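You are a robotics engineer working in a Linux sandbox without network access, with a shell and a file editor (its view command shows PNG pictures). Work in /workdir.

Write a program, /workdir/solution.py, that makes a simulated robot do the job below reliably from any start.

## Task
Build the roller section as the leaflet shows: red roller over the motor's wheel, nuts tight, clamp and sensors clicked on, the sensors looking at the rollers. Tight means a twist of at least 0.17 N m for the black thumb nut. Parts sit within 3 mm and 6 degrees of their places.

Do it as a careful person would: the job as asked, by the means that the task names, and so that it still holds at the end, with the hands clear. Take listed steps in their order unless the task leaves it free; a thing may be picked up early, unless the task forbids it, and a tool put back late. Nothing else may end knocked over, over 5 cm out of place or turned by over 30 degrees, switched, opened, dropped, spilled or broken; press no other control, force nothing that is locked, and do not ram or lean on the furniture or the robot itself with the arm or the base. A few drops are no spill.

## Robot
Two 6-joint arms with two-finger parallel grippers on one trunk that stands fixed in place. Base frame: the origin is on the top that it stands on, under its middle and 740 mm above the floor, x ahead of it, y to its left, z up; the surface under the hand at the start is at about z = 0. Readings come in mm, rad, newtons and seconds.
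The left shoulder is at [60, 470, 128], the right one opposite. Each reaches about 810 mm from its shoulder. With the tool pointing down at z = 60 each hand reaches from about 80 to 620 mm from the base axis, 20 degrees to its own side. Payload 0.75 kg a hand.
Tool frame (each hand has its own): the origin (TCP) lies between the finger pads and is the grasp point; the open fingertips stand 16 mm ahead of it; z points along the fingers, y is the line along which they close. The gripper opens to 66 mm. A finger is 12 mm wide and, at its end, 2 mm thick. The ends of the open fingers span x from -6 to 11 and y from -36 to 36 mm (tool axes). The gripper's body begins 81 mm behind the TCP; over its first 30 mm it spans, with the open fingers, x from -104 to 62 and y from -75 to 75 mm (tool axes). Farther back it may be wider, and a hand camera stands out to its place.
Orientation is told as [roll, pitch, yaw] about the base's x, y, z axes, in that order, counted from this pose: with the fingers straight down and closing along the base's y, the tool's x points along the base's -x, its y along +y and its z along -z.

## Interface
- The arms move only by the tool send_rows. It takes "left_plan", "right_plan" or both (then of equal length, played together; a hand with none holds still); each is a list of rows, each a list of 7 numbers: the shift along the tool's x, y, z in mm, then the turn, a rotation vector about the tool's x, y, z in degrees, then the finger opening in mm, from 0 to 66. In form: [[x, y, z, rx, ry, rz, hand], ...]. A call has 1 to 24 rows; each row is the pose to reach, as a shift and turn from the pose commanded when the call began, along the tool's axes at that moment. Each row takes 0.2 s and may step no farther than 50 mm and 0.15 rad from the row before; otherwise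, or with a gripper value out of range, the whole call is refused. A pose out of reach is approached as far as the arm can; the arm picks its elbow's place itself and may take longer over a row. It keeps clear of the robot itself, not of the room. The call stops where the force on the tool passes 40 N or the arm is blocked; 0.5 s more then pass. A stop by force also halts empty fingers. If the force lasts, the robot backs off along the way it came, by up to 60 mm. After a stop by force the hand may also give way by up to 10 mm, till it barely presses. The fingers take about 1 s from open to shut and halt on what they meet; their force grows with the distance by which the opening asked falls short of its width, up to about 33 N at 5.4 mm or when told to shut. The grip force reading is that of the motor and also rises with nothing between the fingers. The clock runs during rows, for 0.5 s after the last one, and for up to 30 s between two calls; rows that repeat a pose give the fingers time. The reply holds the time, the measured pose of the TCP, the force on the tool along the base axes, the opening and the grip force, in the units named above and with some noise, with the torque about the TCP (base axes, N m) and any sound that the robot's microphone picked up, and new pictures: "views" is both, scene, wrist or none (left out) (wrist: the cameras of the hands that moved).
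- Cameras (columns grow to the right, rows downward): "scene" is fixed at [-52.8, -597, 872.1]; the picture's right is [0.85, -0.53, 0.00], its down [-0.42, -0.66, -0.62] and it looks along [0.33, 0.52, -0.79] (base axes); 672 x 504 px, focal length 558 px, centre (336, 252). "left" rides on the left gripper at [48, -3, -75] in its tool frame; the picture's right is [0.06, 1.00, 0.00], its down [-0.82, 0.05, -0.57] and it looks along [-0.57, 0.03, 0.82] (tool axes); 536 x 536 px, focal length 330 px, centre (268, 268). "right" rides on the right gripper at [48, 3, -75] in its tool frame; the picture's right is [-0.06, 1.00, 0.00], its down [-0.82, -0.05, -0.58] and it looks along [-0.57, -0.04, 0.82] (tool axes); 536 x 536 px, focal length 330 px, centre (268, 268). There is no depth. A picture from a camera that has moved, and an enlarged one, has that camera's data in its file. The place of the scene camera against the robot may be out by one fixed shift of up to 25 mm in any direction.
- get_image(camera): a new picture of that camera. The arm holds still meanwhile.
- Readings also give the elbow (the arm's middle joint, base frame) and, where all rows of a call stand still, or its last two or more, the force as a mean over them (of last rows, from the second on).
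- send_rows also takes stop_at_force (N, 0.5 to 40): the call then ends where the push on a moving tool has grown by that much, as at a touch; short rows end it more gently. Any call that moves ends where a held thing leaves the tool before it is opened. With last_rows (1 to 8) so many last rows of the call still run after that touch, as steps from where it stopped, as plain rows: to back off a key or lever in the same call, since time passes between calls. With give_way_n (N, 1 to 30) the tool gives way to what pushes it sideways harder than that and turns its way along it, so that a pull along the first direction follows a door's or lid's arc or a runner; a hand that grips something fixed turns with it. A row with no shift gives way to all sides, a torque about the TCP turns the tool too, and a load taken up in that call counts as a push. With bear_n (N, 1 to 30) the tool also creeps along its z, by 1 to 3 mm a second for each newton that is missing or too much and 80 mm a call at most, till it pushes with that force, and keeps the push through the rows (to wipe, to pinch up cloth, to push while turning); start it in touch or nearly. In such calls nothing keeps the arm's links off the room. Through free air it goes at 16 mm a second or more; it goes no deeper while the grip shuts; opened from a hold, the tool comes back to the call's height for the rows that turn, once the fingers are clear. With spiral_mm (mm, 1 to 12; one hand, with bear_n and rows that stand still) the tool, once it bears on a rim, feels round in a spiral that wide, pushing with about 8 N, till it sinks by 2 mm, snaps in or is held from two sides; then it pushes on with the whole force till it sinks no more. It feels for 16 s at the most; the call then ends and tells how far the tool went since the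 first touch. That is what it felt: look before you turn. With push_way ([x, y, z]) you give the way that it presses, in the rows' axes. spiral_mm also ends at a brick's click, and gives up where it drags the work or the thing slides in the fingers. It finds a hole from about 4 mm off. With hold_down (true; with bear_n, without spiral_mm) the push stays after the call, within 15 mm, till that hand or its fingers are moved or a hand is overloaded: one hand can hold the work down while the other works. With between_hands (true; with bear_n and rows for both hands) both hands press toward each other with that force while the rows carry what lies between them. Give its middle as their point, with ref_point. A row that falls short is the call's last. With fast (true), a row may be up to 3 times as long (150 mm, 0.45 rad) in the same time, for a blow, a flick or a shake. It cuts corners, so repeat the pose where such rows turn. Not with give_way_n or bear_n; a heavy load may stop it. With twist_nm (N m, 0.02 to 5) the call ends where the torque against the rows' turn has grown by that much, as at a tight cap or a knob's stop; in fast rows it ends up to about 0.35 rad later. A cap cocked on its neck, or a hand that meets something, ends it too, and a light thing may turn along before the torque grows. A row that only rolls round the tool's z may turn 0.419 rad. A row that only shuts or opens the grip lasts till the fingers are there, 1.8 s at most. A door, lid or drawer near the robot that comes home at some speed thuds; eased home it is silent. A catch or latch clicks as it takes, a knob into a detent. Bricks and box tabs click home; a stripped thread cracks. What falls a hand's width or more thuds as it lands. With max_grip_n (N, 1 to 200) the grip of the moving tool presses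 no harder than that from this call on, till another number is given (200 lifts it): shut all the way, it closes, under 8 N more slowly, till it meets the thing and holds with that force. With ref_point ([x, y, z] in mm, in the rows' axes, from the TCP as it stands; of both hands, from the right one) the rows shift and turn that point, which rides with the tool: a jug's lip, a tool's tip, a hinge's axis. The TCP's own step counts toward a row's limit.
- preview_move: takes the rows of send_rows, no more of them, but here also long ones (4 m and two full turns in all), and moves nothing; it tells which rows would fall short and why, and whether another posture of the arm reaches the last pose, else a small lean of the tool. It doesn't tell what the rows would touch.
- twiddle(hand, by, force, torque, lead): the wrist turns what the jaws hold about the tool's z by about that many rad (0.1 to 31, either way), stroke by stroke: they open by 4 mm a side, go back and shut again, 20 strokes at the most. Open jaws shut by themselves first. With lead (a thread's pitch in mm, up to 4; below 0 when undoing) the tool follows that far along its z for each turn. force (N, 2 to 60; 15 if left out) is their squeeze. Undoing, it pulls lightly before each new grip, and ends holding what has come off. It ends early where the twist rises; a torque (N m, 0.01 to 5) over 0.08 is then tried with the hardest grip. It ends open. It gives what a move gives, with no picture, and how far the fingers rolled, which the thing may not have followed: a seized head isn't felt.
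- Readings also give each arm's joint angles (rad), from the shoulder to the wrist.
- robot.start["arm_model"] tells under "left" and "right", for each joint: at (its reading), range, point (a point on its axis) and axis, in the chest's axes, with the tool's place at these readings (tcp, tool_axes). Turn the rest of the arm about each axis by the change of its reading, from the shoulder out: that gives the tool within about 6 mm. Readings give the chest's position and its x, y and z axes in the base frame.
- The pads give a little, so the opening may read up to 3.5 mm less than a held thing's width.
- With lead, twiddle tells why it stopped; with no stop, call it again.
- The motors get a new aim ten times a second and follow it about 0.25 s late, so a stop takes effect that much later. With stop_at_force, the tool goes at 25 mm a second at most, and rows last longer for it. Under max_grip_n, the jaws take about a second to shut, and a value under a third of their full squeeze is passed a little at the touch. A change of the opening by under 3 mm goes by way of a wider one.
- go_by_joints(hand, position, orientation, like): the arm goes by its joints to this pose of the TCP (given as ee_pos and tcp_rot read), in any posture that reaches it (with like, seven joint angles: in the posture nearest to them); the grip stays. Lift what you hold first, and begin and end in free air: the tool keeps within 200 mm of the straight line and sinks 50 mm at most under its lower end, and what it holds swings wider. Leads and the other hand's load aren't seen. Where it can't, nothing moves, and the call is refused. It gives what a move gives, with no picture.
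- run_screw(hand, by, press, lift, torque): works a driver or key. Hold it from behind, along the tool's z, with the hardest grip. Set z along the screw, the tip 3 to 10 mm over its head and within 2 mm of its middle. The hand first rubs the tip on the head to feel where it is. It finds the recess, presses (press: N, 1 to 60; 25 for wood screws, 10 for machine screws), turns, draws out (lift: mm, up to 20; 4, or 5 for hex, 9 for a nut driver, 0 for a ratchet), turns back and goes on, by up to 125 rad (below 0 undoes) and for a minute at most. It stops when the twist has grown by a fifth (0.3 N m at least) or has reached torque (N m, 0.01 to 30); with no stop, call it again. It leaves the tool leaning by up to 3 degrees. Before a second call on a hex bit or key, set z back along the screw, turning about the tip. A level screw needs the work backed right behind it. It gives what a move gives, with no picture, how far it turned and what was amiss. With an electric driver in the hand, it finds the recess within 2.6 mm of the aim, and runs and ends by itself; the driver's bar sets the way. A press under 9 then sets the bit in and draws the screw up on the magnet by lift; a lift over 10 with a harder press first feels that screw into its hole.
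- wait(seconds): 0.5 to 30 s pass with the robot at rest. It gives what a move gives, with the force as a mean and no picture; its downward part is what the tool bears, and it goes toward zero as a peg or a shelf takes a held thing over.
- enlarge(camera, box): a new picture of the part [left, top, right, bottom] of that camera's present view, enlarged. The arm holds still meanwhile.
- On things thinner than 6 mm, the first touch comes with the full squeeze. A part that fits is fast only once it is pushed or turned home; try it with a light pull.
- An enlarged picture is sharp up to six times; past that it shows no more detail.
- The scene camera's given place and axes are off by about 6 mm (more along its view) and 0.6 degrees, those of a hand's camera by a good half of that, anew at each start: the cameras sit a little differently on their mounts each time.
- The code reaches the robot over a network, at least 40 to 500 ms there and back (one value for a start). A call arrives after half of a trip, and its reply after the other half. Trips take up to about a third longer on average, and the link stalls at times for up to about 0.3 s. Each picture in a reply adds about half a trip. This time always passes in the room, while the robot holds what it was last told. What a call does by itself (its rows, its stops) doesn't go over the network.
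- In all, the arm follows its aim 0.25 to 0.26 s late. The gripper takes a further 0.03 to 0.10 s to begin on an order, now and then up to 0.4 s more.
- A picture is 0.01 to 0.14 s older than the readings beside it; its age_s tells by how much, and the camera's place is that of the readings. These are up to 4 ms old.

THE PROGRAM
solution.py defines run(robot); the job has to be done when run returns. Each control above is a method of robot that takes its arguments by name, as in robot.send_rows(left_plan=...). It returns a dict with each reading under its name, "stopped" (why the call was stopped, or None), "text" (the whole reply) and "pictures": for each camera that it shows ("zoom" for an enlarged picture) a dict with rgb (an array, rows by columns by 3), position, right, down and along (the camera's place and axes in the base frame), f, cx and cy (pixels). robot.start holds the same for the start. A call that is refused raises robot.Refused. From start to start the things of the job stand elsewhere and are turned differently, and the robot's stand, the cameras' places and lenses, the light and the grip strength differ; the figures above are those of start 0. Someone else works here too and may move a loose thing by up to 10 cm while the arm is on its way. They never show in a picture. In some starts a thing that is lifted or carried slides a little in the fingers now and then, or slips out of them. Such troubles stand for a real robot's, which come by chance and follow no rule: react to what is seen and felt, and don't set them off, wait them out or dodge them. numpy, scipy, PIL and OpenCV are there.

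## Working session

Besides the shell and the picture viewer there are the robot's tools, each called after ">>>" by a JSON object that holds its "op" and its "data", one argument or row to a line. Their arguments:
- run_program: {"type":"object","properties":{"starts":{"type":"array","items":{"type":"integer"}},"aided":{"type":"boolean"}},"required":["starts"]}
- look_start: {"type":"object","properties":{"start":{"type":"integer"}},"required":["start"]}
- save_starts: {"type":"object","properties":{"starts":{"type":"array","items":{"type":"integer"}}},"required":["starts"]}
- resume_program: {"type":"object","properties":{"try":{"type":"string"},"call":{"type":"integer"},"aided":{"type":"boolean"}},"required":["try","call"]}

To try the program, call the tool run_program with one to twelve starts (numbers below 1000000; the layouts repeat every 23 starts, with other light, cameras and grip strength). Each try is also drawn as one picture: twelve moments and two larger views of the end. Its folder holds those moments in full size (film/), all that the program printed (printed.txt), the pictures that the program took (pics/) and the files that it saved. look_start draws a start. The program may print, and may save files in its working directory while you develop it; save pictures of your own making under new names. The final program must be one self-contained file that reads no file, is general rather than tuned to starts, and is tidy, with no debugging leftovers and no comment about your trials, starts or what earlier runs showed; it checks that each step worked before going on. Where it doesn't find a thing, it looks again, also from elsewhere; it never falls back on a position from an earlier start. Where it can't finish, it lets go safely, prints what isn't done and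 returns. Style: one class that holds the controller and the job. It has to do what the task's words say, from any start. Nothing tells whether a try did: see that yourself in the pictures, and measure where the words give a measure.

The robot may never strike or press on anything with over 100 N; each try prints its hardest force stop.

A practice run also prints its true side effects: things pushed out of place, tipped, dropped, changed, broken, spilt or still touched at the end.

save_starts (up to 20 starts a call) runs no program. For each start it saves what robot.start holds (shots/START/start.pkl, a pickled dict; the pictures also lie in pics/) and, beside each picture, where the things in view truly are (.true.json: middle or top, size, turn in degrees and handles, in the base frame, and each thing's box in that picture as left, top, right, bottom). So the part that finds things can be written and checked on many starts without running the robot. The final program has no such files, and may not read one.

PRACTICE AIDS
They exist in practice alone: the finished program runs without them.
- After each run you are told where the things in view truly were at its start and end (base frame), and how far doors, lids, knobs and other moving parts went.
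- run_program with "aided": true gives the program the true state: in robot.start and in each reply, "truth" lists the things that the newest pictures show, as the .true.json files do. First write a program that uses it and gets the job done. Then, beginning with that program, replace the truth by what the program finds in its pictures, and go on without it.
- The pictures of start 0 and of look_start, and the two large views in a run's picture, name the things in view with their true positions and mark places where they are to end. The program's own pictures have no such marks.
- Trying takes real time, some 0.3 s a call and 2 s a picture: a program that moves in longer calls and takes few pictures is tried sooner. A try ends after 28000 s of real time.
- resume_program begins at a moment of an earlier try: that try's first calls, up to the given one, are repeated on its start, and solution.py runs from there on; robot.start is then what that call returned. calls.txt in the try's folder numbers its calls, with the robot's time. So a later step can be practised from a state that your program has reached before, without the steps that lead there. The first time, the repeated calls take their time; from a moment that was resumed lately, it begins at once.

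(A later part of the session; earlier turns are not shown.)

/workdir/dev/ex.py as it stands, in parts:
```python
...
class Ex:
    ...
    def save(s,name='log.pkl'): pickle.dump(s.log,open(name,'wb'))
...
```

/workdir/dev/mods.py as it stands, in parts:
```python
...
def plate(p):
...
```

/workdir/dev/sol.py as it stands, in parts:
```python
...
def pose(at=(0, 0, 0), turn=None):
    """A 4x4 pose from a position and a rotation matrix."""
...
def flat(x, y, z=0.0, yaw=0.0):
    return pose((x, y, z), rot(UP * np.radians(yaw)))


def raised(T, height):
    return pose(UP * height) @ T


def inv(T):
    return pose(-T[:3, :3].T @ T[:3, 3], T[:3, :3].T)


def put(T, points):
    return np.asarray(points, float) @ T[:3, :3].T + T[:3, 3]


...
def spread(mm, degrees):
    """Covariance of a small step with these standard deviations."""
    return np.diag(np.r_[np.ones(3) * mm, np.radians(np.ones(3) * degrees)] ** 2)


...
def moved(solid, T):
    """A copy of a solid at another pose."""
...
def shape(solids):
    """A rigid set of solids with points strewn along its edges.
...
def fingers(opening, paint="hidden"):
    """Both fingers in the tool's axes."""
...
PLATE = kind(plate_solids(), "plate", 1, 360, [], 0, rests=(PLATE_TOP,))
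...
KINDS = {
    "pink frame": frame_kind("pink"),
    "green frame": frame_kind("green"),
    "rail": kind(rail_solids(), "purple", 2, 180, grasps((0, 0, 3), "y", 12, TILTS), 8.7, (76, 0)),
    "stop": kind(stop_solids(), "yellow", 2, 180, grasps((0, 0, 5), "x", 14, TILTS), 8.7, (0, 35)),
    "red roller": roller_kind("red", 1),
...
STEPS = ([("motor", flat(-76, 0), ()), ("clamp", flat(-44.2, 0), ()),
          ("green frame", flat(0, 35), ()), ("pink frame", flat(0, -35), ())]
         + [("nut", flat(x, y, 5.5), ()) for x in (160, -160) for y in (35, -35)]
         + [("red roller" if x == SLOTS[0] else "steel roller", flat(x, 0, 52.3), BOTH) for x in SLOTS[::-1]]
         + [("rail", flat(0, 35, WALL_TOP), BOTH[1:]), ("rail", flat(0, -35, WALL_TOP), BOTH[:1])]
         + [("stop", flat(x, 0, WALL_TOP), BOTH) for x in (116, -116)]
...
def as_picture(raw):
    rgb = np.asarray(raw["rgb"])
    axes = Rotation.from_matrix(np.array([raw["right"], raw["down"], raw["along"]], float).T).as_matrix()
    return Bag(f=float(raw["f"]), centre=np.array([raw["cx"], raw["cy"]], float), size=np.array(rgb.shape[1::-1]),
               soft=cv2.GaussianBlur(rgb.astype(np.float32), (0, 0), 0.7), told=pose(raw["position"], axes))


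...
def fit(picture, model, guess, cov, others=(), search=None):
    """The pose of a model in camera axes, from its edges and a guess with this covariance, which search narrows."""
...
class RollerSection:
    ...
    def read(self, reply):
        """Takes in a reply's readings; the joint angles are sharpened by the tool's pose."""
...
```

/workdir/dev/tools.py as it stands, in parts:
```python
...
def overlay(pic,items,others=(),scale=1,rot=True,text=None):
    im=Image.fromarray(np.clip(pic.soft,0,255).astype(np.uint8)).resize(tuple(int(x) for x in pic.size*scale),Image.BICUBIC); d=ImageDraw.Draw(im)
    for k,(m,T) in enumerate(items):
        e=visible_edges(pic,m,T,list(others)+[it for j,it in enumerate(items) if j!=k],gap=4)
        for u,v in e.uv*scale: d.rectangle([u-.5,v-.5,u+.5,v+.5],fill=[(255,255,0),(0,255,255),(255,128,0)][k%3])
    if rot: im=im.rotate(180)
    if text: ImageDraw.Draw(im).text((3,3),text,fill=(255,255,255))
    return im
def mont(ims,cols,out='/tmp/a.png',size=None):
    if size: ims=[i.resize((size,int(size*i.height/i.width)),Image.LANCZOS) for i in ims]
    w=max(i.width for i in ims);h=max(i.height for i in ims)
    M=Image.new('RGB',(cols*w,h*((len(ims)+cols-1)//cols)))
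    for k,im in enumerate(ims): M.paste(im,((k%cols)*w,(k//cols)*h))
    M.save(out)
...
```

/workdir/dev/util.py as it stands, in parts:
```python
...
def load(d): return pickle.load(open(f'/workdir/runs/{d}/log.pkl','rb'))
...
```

View /tmp/c.png

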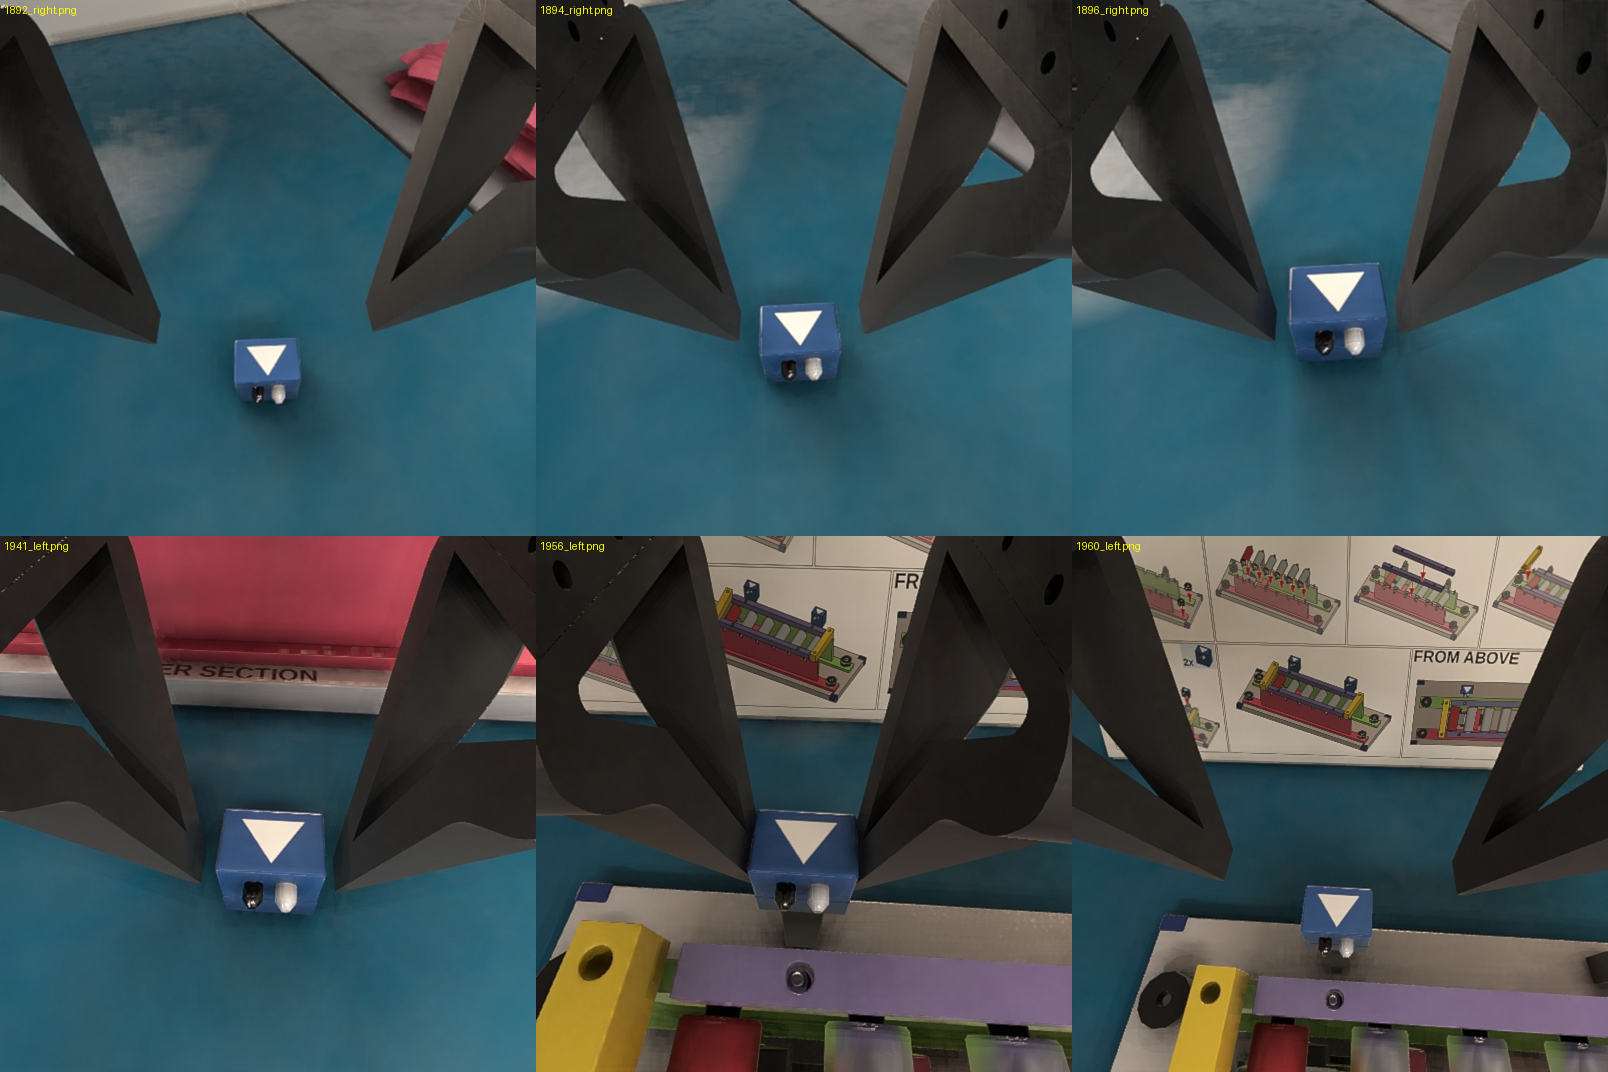

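View /tmp/b.png

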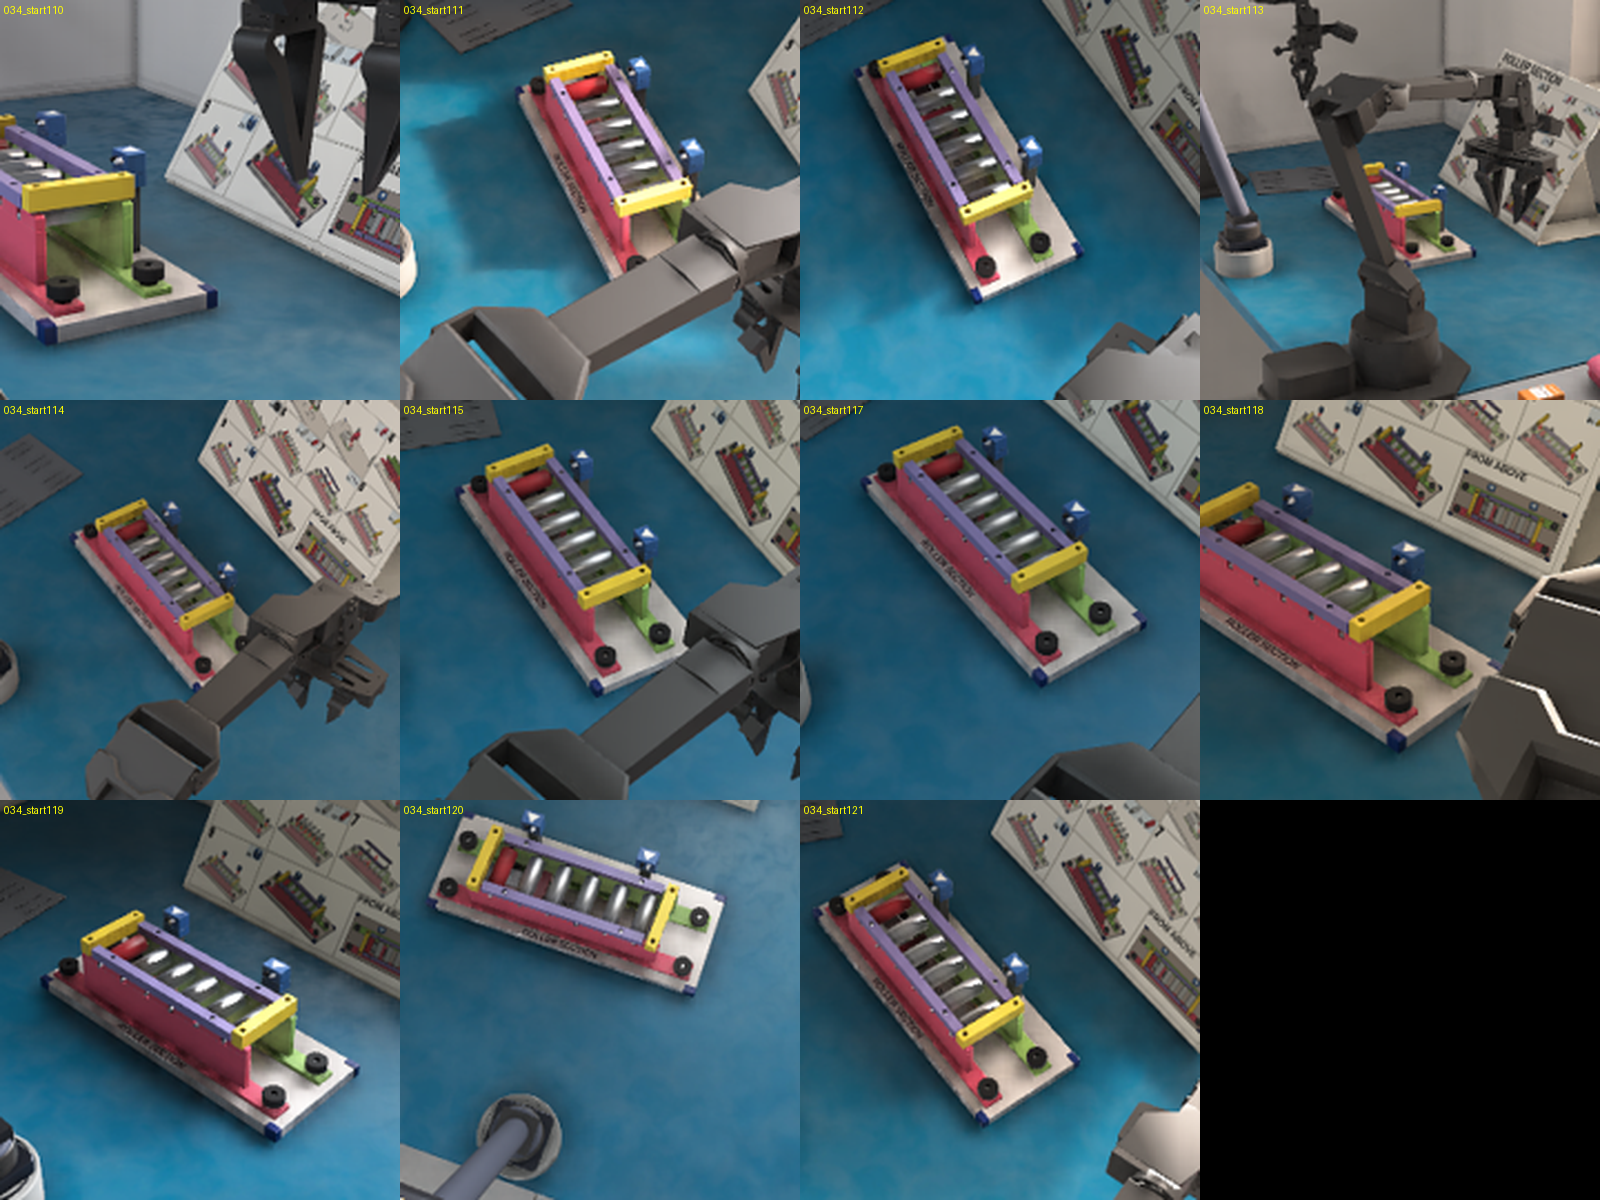

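```bash
cd /workdir; python - <<'EOF'
from PIL import Image, ImageDraw
import glob
def pics(s): return sorted(glob.glob(f'/workdir/runs/034_start{s}/pics/*.png'),key=lambda f:int(f.split('/')[-1].split('_')[0]))
p=pics(118); q=pics(116)
sel=[p[i] for i in (-27,-26,-25)]+[q[i] for i in (-9,-6,-3)]
M=Image.new('RGB',(3*536,2*536))
for i,f in enumerate(sel):
    im=Image.open(f).convert('RGB').rotate(180); ImageDraw.Draw(im).text((4,4),f.split('/')[-3][-3:]+' '+f.split('/')[-1],fill=(255,255,0)); M.paste(im,(i%3*536,i//3*536))
M.save('/tmp/c.png')
EOF
grep -c . runs/034_start118/calls.txt; for s in 110 111 112 113 114 115 116 117 118 119 120 121; do echo "$s: $(tr '\n' '|' < runs/034_start$s/printed.txt | cut -c1-330)"; done
```

```text
1887
110: Trying again, as the right arm didn't get there: stopped in row 9 (right hand): the held thing left the tool; the commanded pose is now the measured one.|Trying again, as the left arm didn't get there: stopped in row 14 (left hand): the held thing left the tool; the commanded pose is now the measured one.|Trying again, as the cl
111: The roller section is built.|
112: Trying again, as the nut has slid too far in the fingers.|The roller section is built.|
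113: Trying again, as the right arm doesn't settle.|The roller section is built.|
114: Trying again, as the left arm didn't get there: out of reach.|The roller section is built.|
115: The roller section is built.|
116: Trying again, as the rail doesn't go onto its seat.|Trying again, as the stop doesn't go onto its seat.|Trying again, as the stop doesn't go onto its seat.|Trying again, as the stop doesn't go onto its seat.|Trying again, as the stop doesn't go onto its seat.|Trying again, as the stop doesn't go onto its seat.|Trying again, as t
117: The roller section is built.|
118: Trying again, as the stop doesn't go onto its seat.|Trying again, as the stop doesn't go onto its seat.|The roller section is built.|
119: The roller section is built.|
120: The roller section is built.|
121: The roller section is built.|
```

View /tmp/c.png

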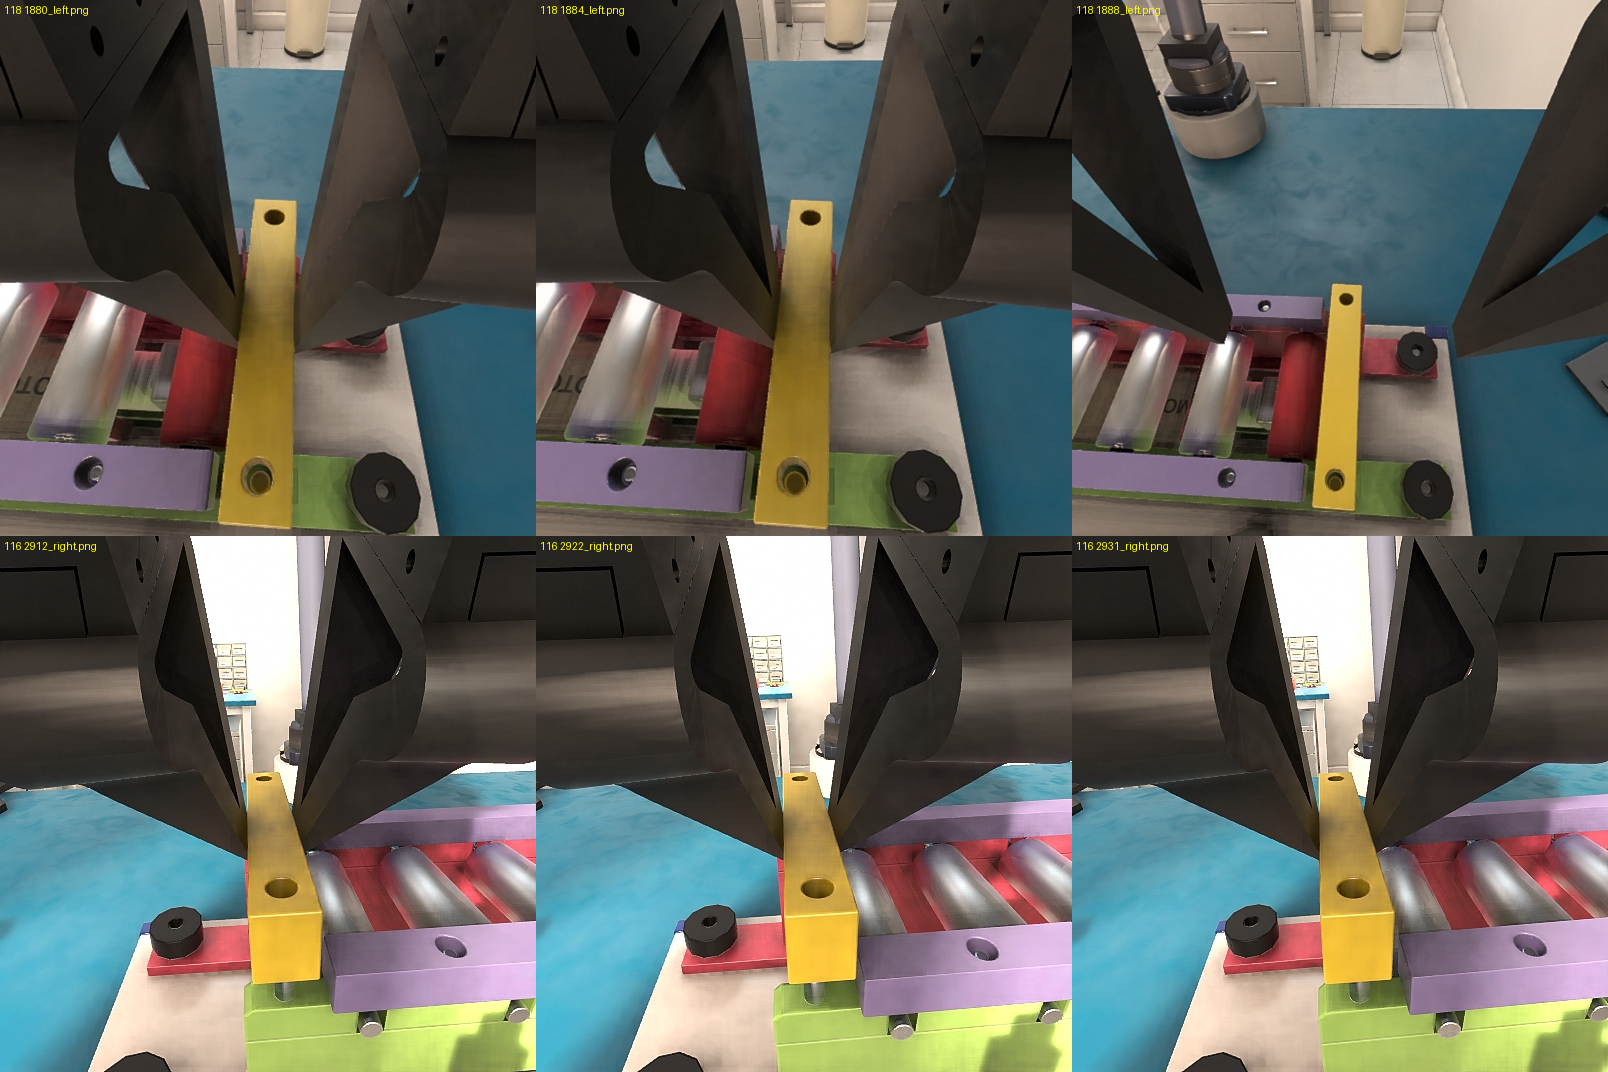

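View /workdir/runs/034_start110/film.png

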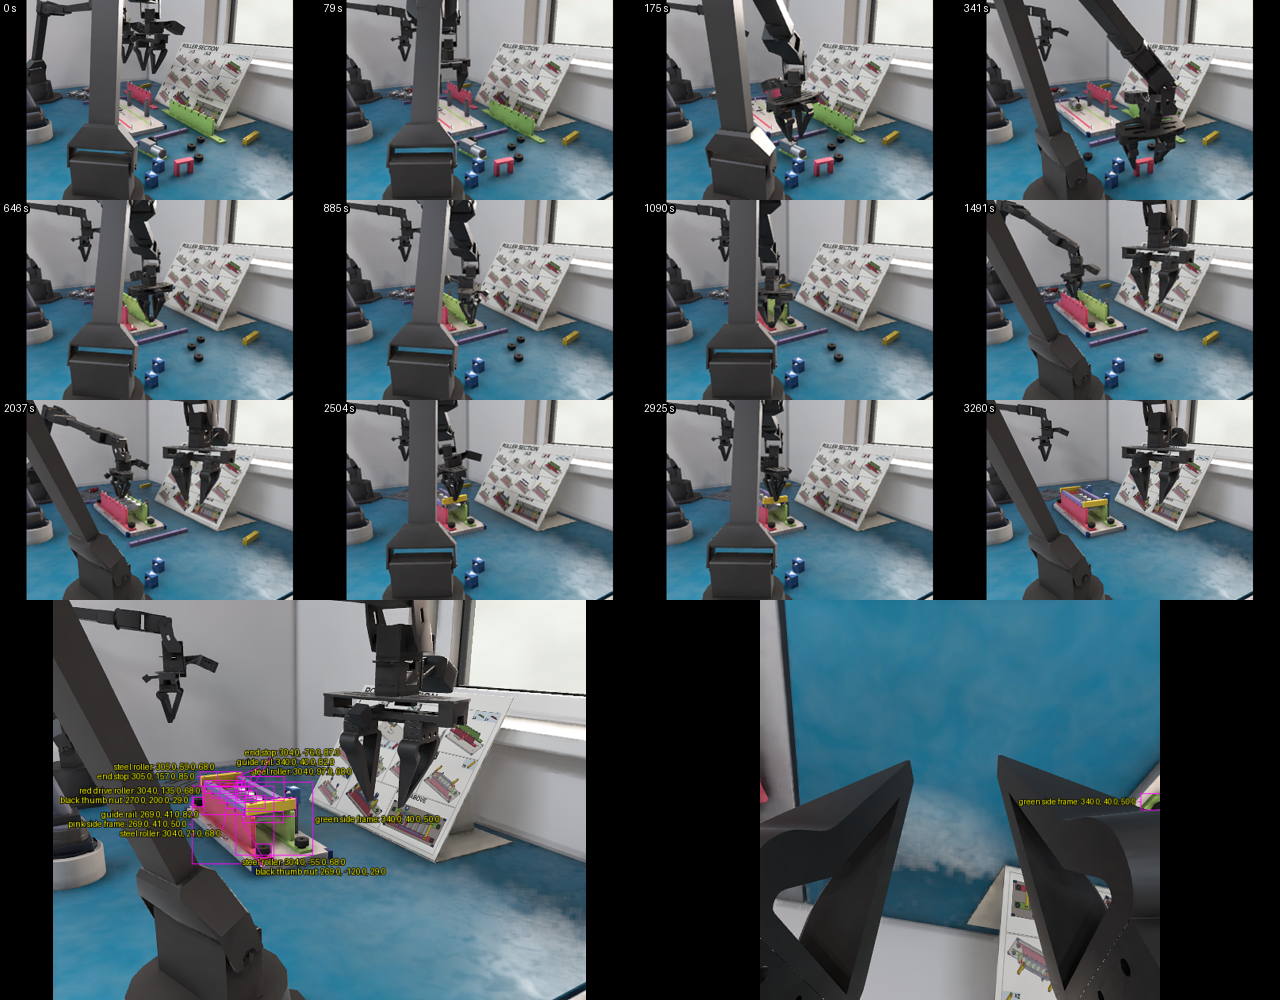

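```bash
cd /workdir/dev; cat > t113.py <<'EOF'
import glob,re
rows=[]
for f in sorted(glob.glob('/workdir/runs/02[0-4]_start*/dev.txt')+glob.glob('/workdir/runs/017_start*/dev.txt')):
    t=open(f).read()
    m={n:re.findall(r'^%s frame True .*mounted \[(.*?)\]'%n,t,re.M) for n in ('pink','green')}
    if not(m['pink'] and m['green']) or 'insert' not in t: continue
    v={n:[float(x) for x in m[n][-1].replace('|','').split()] for n in m}
    seg=re.split(r'fetch stop',t,1)
    if len(seg)<2: continue
    seg=re.split(r'fetch sensor',seg[1],1)[0]
    dy=v['green'][1]-v['pink'][1]; top=dy-(v['green'][3]-v['pink'][3])*1.1
    rows.append((round(top,2),round(dy,2),seg.count('held in plate'),seg.count("doesn't go onto"),f.split('/')[-2]))
for r in sorted(rows): print(*r)
EOF
timeout 100 python t113.py; cat tools.py | head -60
```

```text
-1.47 -1.55 8 0 020_start45
-1.29 -1.6 11 0 024_start96
-1.0 -0.97 8 0 020_start37
-0.88 -1.01 8 0 021_start55
-0.79 -0.99 8 0 024_start70
-0.76 -0.83 8 0 021_start58
-0.74 -1.02 8 0 024_start88
-0.68 -0.53 8 0 021_start54
-0.65 -0.83 15 0 024_start95
-0.64 -0.8 8 0 021_start61
-0.62 -0.61 10 0 024_start92
-0.51 -0.64 8 0 022_start83
-0.3 -0.36 8 0 020_start40
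-0.17 0.09 8 0 017_start3
-0.16 -0.13 8 0 024_start79
-0.15 -0.39 9 0 021_start66
-0.09 -0.24 4 0 020_start43
0.01 -0.43 8 0 017_start0
0.05 -0.34 8 0 024_start97
0.09 -0.08 8 0 017_start11
0.4 0.28 8 0 017_start12
0.47 0.32 8 0 021_start63
0.51 0.36 8 0 021_start68
0.52 0.33 8 0 020_start32
0.54 0.36 9 0 021_start67
0.54 0.4 10 0 022_start85
0.55 0.3 4 0 020_start31
0.59 0.46 4 0 020_start35
0.6 0.51 8 0 020_start39
0.61 0.23 8 0 021_start65
0.63 0.4 8 0 020_start33
0.7 0.57 8 0 020_start36
0.87 0.63 8 0 021_start56
0.9 0.91 8 0 022_start77
1.0 0.79 8 0 024_start91
1.14 1.0 8 0 022_start84
1.15 1.01 8 0 024_start89
1.18 1.01 8 0 021_start59
1.33 1.09 8 0 020_start26
1.34 1.15 8 0 020_start34
1.46 1.16 0 0 021_start64
import os; os.environ['OMP_NUM_THREADS']='1'; os.environ['OPENBLAS_NUM_THREADS']='1'
from sol import *
import pickle,time,glob,json,sys
from PIL import Image, ImageDraw
np.set_printoptions(suppress=True,linewidth=200,precision=2)
def overlay(pic,items,others=(),scale=1,rot=True,text=None):
    im=Image.fromarray(np.clip(pic.soft,0,255).astype(np.uint8)).resize(tuple(int(x) for x in pic.size*scale),Image.BICUBIC); d=ImageDraw.Draw(im)
    for k,(m,T) in enumerate(items):
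        e=visible_edges(pic,m,T,list(others)+[it for j,it in enumerate(items) if j!=k],gap=4)
        for u,v in e.uv*scale: d.rectangle([u-.5,v-.5,u+.5,v+.5],fill=[(255,255,0),(0,255,255),(255,128,0)][k%3])
    if rot: im=im.rotate(180)
    if text: ImageDraw.Draw(im).text((3,3),text,fill=(255,255,255))
    return im
def mont(ims,cols,out='/tmp/a.png',size=None):
    if size: ims=[i.resize((size,int(size*i.height/i.width)),Image.LANCZOS) for i in ims]
    w=max(i.width for i in ims);h=max(i.height for i in ims)
    M=Image.new('RGB',(cols*w,h*((len(ims)+cols-1)//cols)))
    for k,im in enumerate(ims): M.paste(im,((k%cols)*w,(k//cols)*h))
    M.save(out)
def readT(r,h): return pose(r[h+'_ee_pos'],Rotation.from_euler('xyz',r[h+'_tcp_rot']).as_matrix()@TOOL_DOWN)
def start(s): return pickle.load(open(f'/workdir/shots/{s}/start.pkl','rb'))

class Run:
    def __init__(s, name):
        s.dir='/workdir/runs/'+name; s.log=pickle.load(open(s.dir+'/log.pkl','rb'))
        files=sorted(f for f in glob.glob(s.dir+'/pics/*.png') if not os.path.basename(f).startswith('000')); files.sort(key=lambda f:int(os.path.basename(f).split('_')[0]))
        s.raw={r['n']:r for r in s.log['raw']}
        s.files=dict(zip(sorted(s.raw),files)); s.meas=s.log['meas']
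        if len(files)!=len(s.raw): print('mismatch',len(files),len(s.raw))
    def pic(s,n):
        r=dict(s.raw[n]); r['rgb']=np.array(Image.open(s.files[n]).convert('RGB')); p=as_picture(r); p.rgb=r['rgb']; return p
    def im(s,n,rot=True):
        im=Image.open(s.files[n]).convert('RGB'); im=im.rotate(180) if rot else im
        ImageDraw.Draw(im).text((3,3),str(n),fill=(255,255,0)); return im
NAMES={'gear motor':'motor','pink side frame':'pink frame','green side frame':'green frame','red drive roller':'red roller','steel roller':'steel roller','guide rail':'rail','end stop':'stop','motor clamp':'clamp','black thumb nut':'nut','end sensor':'sensor'}
def truth(s):
    T={}
    for f in glob.glob(f'/workdir/shots/{s%23}/pics/*.true.json'):
        for t in json.load(open(f))['things']: T[(t['name'],tuple(t['centre']))]=t
    out=[]
    for t in T.values():
        if t['name'] not in NAMES: continue
        n=NAMES[t['name']]; k=KINDS[n]; c=k.model.corners; mid=(c.min(0)+c.max(0))/2
        out.append((n,flat(t['centre'][0],t['centre'][1],k.rests[0],t['yaw'])@pose((-mid[0],-mid[1],0))))
    return out
def show(r,n,names=None,scale=1,last=True):
    """overlay of accepted (or last) fits in picture n"""
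    p=r.pic(n); ms={}
    for m in r.meas:
        if m['n'][0]==n and m['name']!='fingers' and (names is None or m['name'] in names):
            key=(m['name'],tuple((m['guess'][:3,3]/20).round()))
            if m['taken'] or key not in ms or not ms[key]['taken']: ms[key]=m
    ms=list(ms.values())
    if not ms: return r.im(n)
    items=[((PLATE if m['name']=='plate' else KINDS[m['name']]).model,m['T']) for m in ms]
    m=ms[0]; view=inv(m['camera'])
    oth=[(fingers(round(m['width']*2)/2),inv(m['mount']))]+[(KINDS[a].model,view@T) for a,T,mo,me in m['things'] if not any(length((view@T)[:3,3]-x['guess'][:3,3])<12 for x in ms)]
    return overlay(p,items,oth,scale,text=str(n)+' '+' '.join('%s %.2f'%(m['name'],m['support']) for m in ms))

COLS=[(230,50,50),(40,170,40),(50,80,240),(230,160,0),(170,50,200),(0,180,180),(0,0,0),(130,130,130)]
/workdir/dev/t113.py:8: DeprecationWarning: 'maxsplit' is passed as positional argument
  seg=re.split(r'fetch stop',t,1)
/workdir/dev/t113.py:10: DeprecationWarning: 'maxsplit' is passed as positional argument
  seg=re.split(r'fetch sensor',seg[1],1)[0]
```

```bash
cd /workdir; diff -u src_024/c4_job.py src_027/c4_job.py | grep -v '^ ' | cut -c1-170 | head -190; for f in ab_models c1_belief c2_move b_vision; do diff -u src_024/$f.py src_027/$f.py | grep -v '^ ' | cut -c1-170 | head -50; done
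```

```text
--- src_024/c4_job.py	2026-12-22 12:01:38.777660613 +0000
+++ src_027/c4_job.py	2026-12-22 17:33:52.935342246 +0000
@@ -46,7 +46,8 @@
-                    found.append(Bag(cost=cost + spare, arm=arm, part=part, turn=turn, grasp=grasp, aside=aside))
+                    found.append(Bag(cost=cost + spare, spare=spare, arm=arm, part=part, turn=turn, grasp=grasp,
+                                     aside=aside, spot=None))
@@ -60,7 +61,7 @@
-                best = Bag(**vars(take) | dict(cost=take.cost + efforts[key], spot=None))
+                best = Bag(**vars(take) | dict(cost=take.cost + efforts[key]))
@@ -90,7 +91,8 @@
-        ways = [way for way in [self.best_way(takes, seat)] if way]
+        direct = [take for take in takes if not (take.spare and take.part.name == "nut")]  # a nut is turned upright
+        ways = [way for way in [self.best_way(direct, seat)] if way]
@@ -100,8 +102,8 @@
-    def pick(self, way):
-        """Grips a loose part and lifts it a little. False if it no longer lies where it was seen."""
+    def approach(self, way):
+        """Brings the fingers to a loose part. False if it no longer lies where it was seen."""
@@ -124,7 +126,12 @@
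-        arm.held, arm.grasp = part, grasp
+        return True
+
+    def pick(self, way):
+        """Grips the part between the fingers and lifts it a little."""
+        arm, part = way.arm, way.part
+        arm.held, arm.grasp = part, way.grasp
@@ -139,7 +146,6 @@
-        return True
@@ -328,7 +334,8 @@
-            if self.pick(way):
+            if self.approach(way):
+                self.pick(way)
@@ -390,6 +397,7 @@
+                print(f"Trying again, as {trouble}.")
--- src_024/ab_models.py	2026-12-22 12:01:38.777572593 +0000
+++ src_027/ab_models.py	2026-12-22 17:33:52.931858126 +0000
@@ -136,7 +136,8 @@
-    "nut": kind(nut_solids(), "black", 4, 30, grasps((0, 0, 8), "y", 24, pad=0.5), 11.5),
+    "nut": kind(nut_solids(), "black", 4, 30, grasps((0, 0, 8), "y", 24, pad=0.5), 11.5,
+                spares=grasps((0, 0, 7), "y", 24, TILTS[3:7])),
@@ -152,9 +153,9 @@
-ROOM = [box("mat", 733, 900, -900, 900, 0, 900), box("mat", 660, 900, -900, 900, 250, 900),
+ROOM = [box("mat", 733, 900, -900, 900, 0, 900), box("mat", 673, 900, -900, 160, 135, 900),
-STANDS = [rod("mat", (0, 0, 0), (0, 0, 900), 55)]
+STANDS = [rod("mat", (0, 0, 0), (0, 0, top), radius) for top, radius in ((45, 48), (900, 30))]
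```

```bash
cd /workdir; grep -n "^def " -A1 src/b_vision.py | cut -c1-170; grep -n "def measure" -A22 src/c1_belief.py; grep -n "def as_picture" -A12 src/b_vision.py; cat runs/034_start118/pics/1888_left.json
```

```text
2:def as_picture(raw):
3-    rgb = np.asarray(raw["rgb"])
--
9:def project(picture, points):
10-    """Pixel places of points that are given in camera axes."""
--
14:def rays(picture, pixels):
15-    pixels = np.asarray(pixels, float)
--
19:def pierce(s, origin, directions):
20-    """Where rays enter and leave a solid, and the normal where they enter."""
--
38:def trace(scene, picture, pixels):
39-    """What each pixel's ray meets first: depth, paint, number of the solid, and surface normal."""
--
64:def outline_rows(model, eye):
65-    """The edge points of a model, and those on the sides of its rods as seen from the eye.
--
85:def rounded(rows, eye):
86-    """Where edge points appear, given that the edges are rounded off."""
--
95:def visible_edges(picture, model, T, others, gap=5.0):
96-    """Points on the model's edges that this picture should show, with the paints on both sides."""
--
121:def find_edges(picture, e, reach):
122-    """Within each point's reach along its normal: where the best edges of the expected colours lie, and how good."""
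--
150:def gather(picture, model, T, others, cov, most):
151-    """Edge candidates, searched as far as the covariance asks for. A seventh slope lets the outline swell."""
--
165:def settle(e, steps, lean, information, widths):
166-    """Robust least squares from several starting steps at once, with a shrinking tolerance."""
--
184:def support(e, matches):
185-    """The share of the expected edges that were found. The few that fix a long part lengthwise count extra."""
--
192:def fit(picture, model, guess, cov, others=(), search=None):
193-    """The pose of a model in camera axes, from its edges and a guess with this covariance, which search narrows."""
118:    def measure(self, arm, picture, node, more=0.0, search=None):
119-        """Fits a node's model to a picture, where the filter expects it; more widens that expectation."""
120-        T, H = self.relative(node, arm.camera)
121-        if node is arm.tool:
122-            model, others = fingers(round(arm.width, 1), "black"), self.scene(arm)[1:]
123-        else:
124-            model, others = node.kind.model, self.scene(arm, node)
125-        S = H @ self.cov @ H.T + more + spread(0.02, 0.005)
126-        found = fit(picture, model, T, S, others, search)
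127-        found.node, found.more, found.H, found.S, found.move = node, more, H, S, six(inv(T) @ found.T)
128-        return found
129-
130-    def accept(self, found):
131-        """Takes a measurement into the filter."""
132-        self.loosen(found.node, found.more)
133-        gain = self.cov @ found.H.T @ np.linalg.inv(found.S)
134-        change = gain @ found.move
135-        self.cov -= gain @ (found.S - found.cov) @ gain.T
136-        self.cov = (self.cov + self.cov.T) / 2
137-        for node in self.nodes:
138-            if node.T is None:
139-                node.errors = node.errors + change[node.span]
140-            else:
2:def as_picture(raw):
3-    rgb = np.asarray(raw["rgb"])
4-    axes = Rotation.from_matrix(np.array([raw["right"], raw["down"], raw["along"]], float).T).as_matrix()
5-    return Bag(f=float(raw["f"]), centre=np.array([raw["cx"], raw["cy"]], float), size=np.array(rgb.shape[1::-1]),
6-               soft=cv2.GaussianBlur(rgb.astype(np.float32), (0, 0), 0.7), told=pose(raw["position"], axes))
7-
8-
9-def project(picture, points):
10-    """Pixel places of points that are given in camera axes."""
11-    return picture.f * points[..., :2] / np.maximum(points[..., 2:], 1e-3) + picture.centre
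12-
13-
14-def rays(picture, pixels):
{"position": [349.6, 161.9, 234.4], "right": [0.0152, -0.9999, 0.0029], "down": [-0.8364, -0.0112, 0.5481], "along": [-0.548, -0.0108, -0.8364], "f": 330.4, "cx": 268.0, "cy": 268.0, "age_s": 0.038}
```

```bash
cd /workdir/dev; cat > t114.py <<'EOF'
from tools import *
ims=[]
for name in ('1888_left','1956_left','1960_left'):
    f='/workdir/runs/034_start118/pics/'+name; raw=json.load(open(f+'.json')); raw['rgb']=np.array(Image.open(f+'.png').convert('RGB')); p=as_picture(raw)
    view=inv(p.told); plate=flat(304.5,40.3,16,-90)
    placed=[(n,s) for n,s,_ in STEPS if n!='sensor']
    fing=(fingers(66.0 if name!='1956_left' else 26.0),inv(pose((48,-3,-75),np.array([[.06,1,0],[-.82,.05,-.57],[-.57,.03,.82]]).T)))
    # one rigid model of everything but the stops gives the camera
    rigid=shape(list(PLATE.model.solids)+[moved(x,s) for n,s in placed if n in('pink frame','green frame','rail','nut') for x in KINDS[n].model.solids])
    best=None; rng=np.random.default_rng(0)
    for k in range(14):
        T=view@plate@flat(-116,0,60)@flat(*rng.normal(0,5,3)*(k>0),rng.normal(0,2)*(k>0))@flat(116,0,-60)
        for c in (spread(8,2),spread(3,1),spread(1.5,.5)):
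            oth=[fing]+[(KINDS[n].model,T@s) for n,s in placed if 'roller' in n or n=='stop']
            r=fit(p,rigid,T,c,oth); T=r.T
        if best is None or r.support>best.support: best=r
    T=best.T; seat=STEPS[17][1]; out=[]
    for z in (0,3,6):
        S=T@raised(seat,z)
        for c in (spread((1,1,2.5),(2,1,1)),spread((.6,.6,1),.7)):
            r=fit(p,KINDS['stop'].model,S,c,[fing,(rigid,T)]); S=r.T
        out.append((z,put(inv(T@seat)@S,KINDS['stop'].pegs)[:,2].round(1),round(r.support,2),r.count))
    print(name,'rigid %.2f'%best.support,out)
    ims.append(overlay(p,[(rigid,T),(KINDS['stop'].model,T@seat)],[fing],1,text=name))
mont(ims,3)
EOF
timeout 200 python t114.py
```

```text
1888_left rigid 0.72 [(0, array([1.9, 3.3]), np.float64(0.87), np.float64(128.0)), (3, array([1.9, 3.5]), np.float64(0.87), np.float64(127.0)), (6, array([2. , 3.8]), np.float64(0.88), np.float64(128.0))]
1956_left rigid 0.68 [(0, array([5.8, 7.4]), np.float64(0.97), np.float64(89.0)), (3, array([6. , 7.4]), np.float64(0.97), np.float64(89.0)), (6, array([6.1, 7.5]), np.float64(0.97), np.float64(87.0))]
1960_left rigid 0.75 [(0, array([3.1, 5.8]), np.float64(0.97), np.float64(69.0)), (3, array([3.6, 6.1]), np.float64(0.97), np.float64(70.0)), (6, array([4.1, 6.5]), np.float64(0.97), np.float64(69.0))]
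```

View /tmp/a.png

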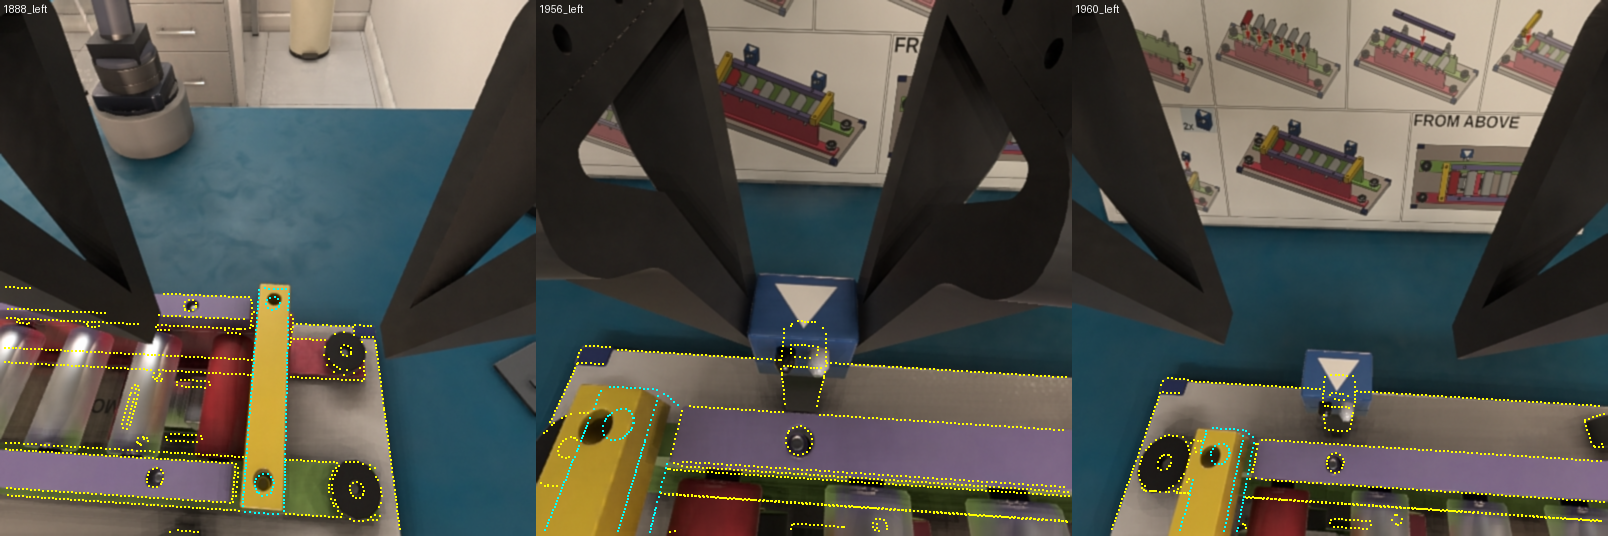

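```bash
cd /workdir; cmp solution.py runs/034_start121/solution.py && echo "solution.py is the file of the last batch"; python -c "import solution; print(solution.run)"; rm -rf __pycache__
```

```text
solution.py is the file of the last batch
<function run at 0x7fdf4cd95d00>
```

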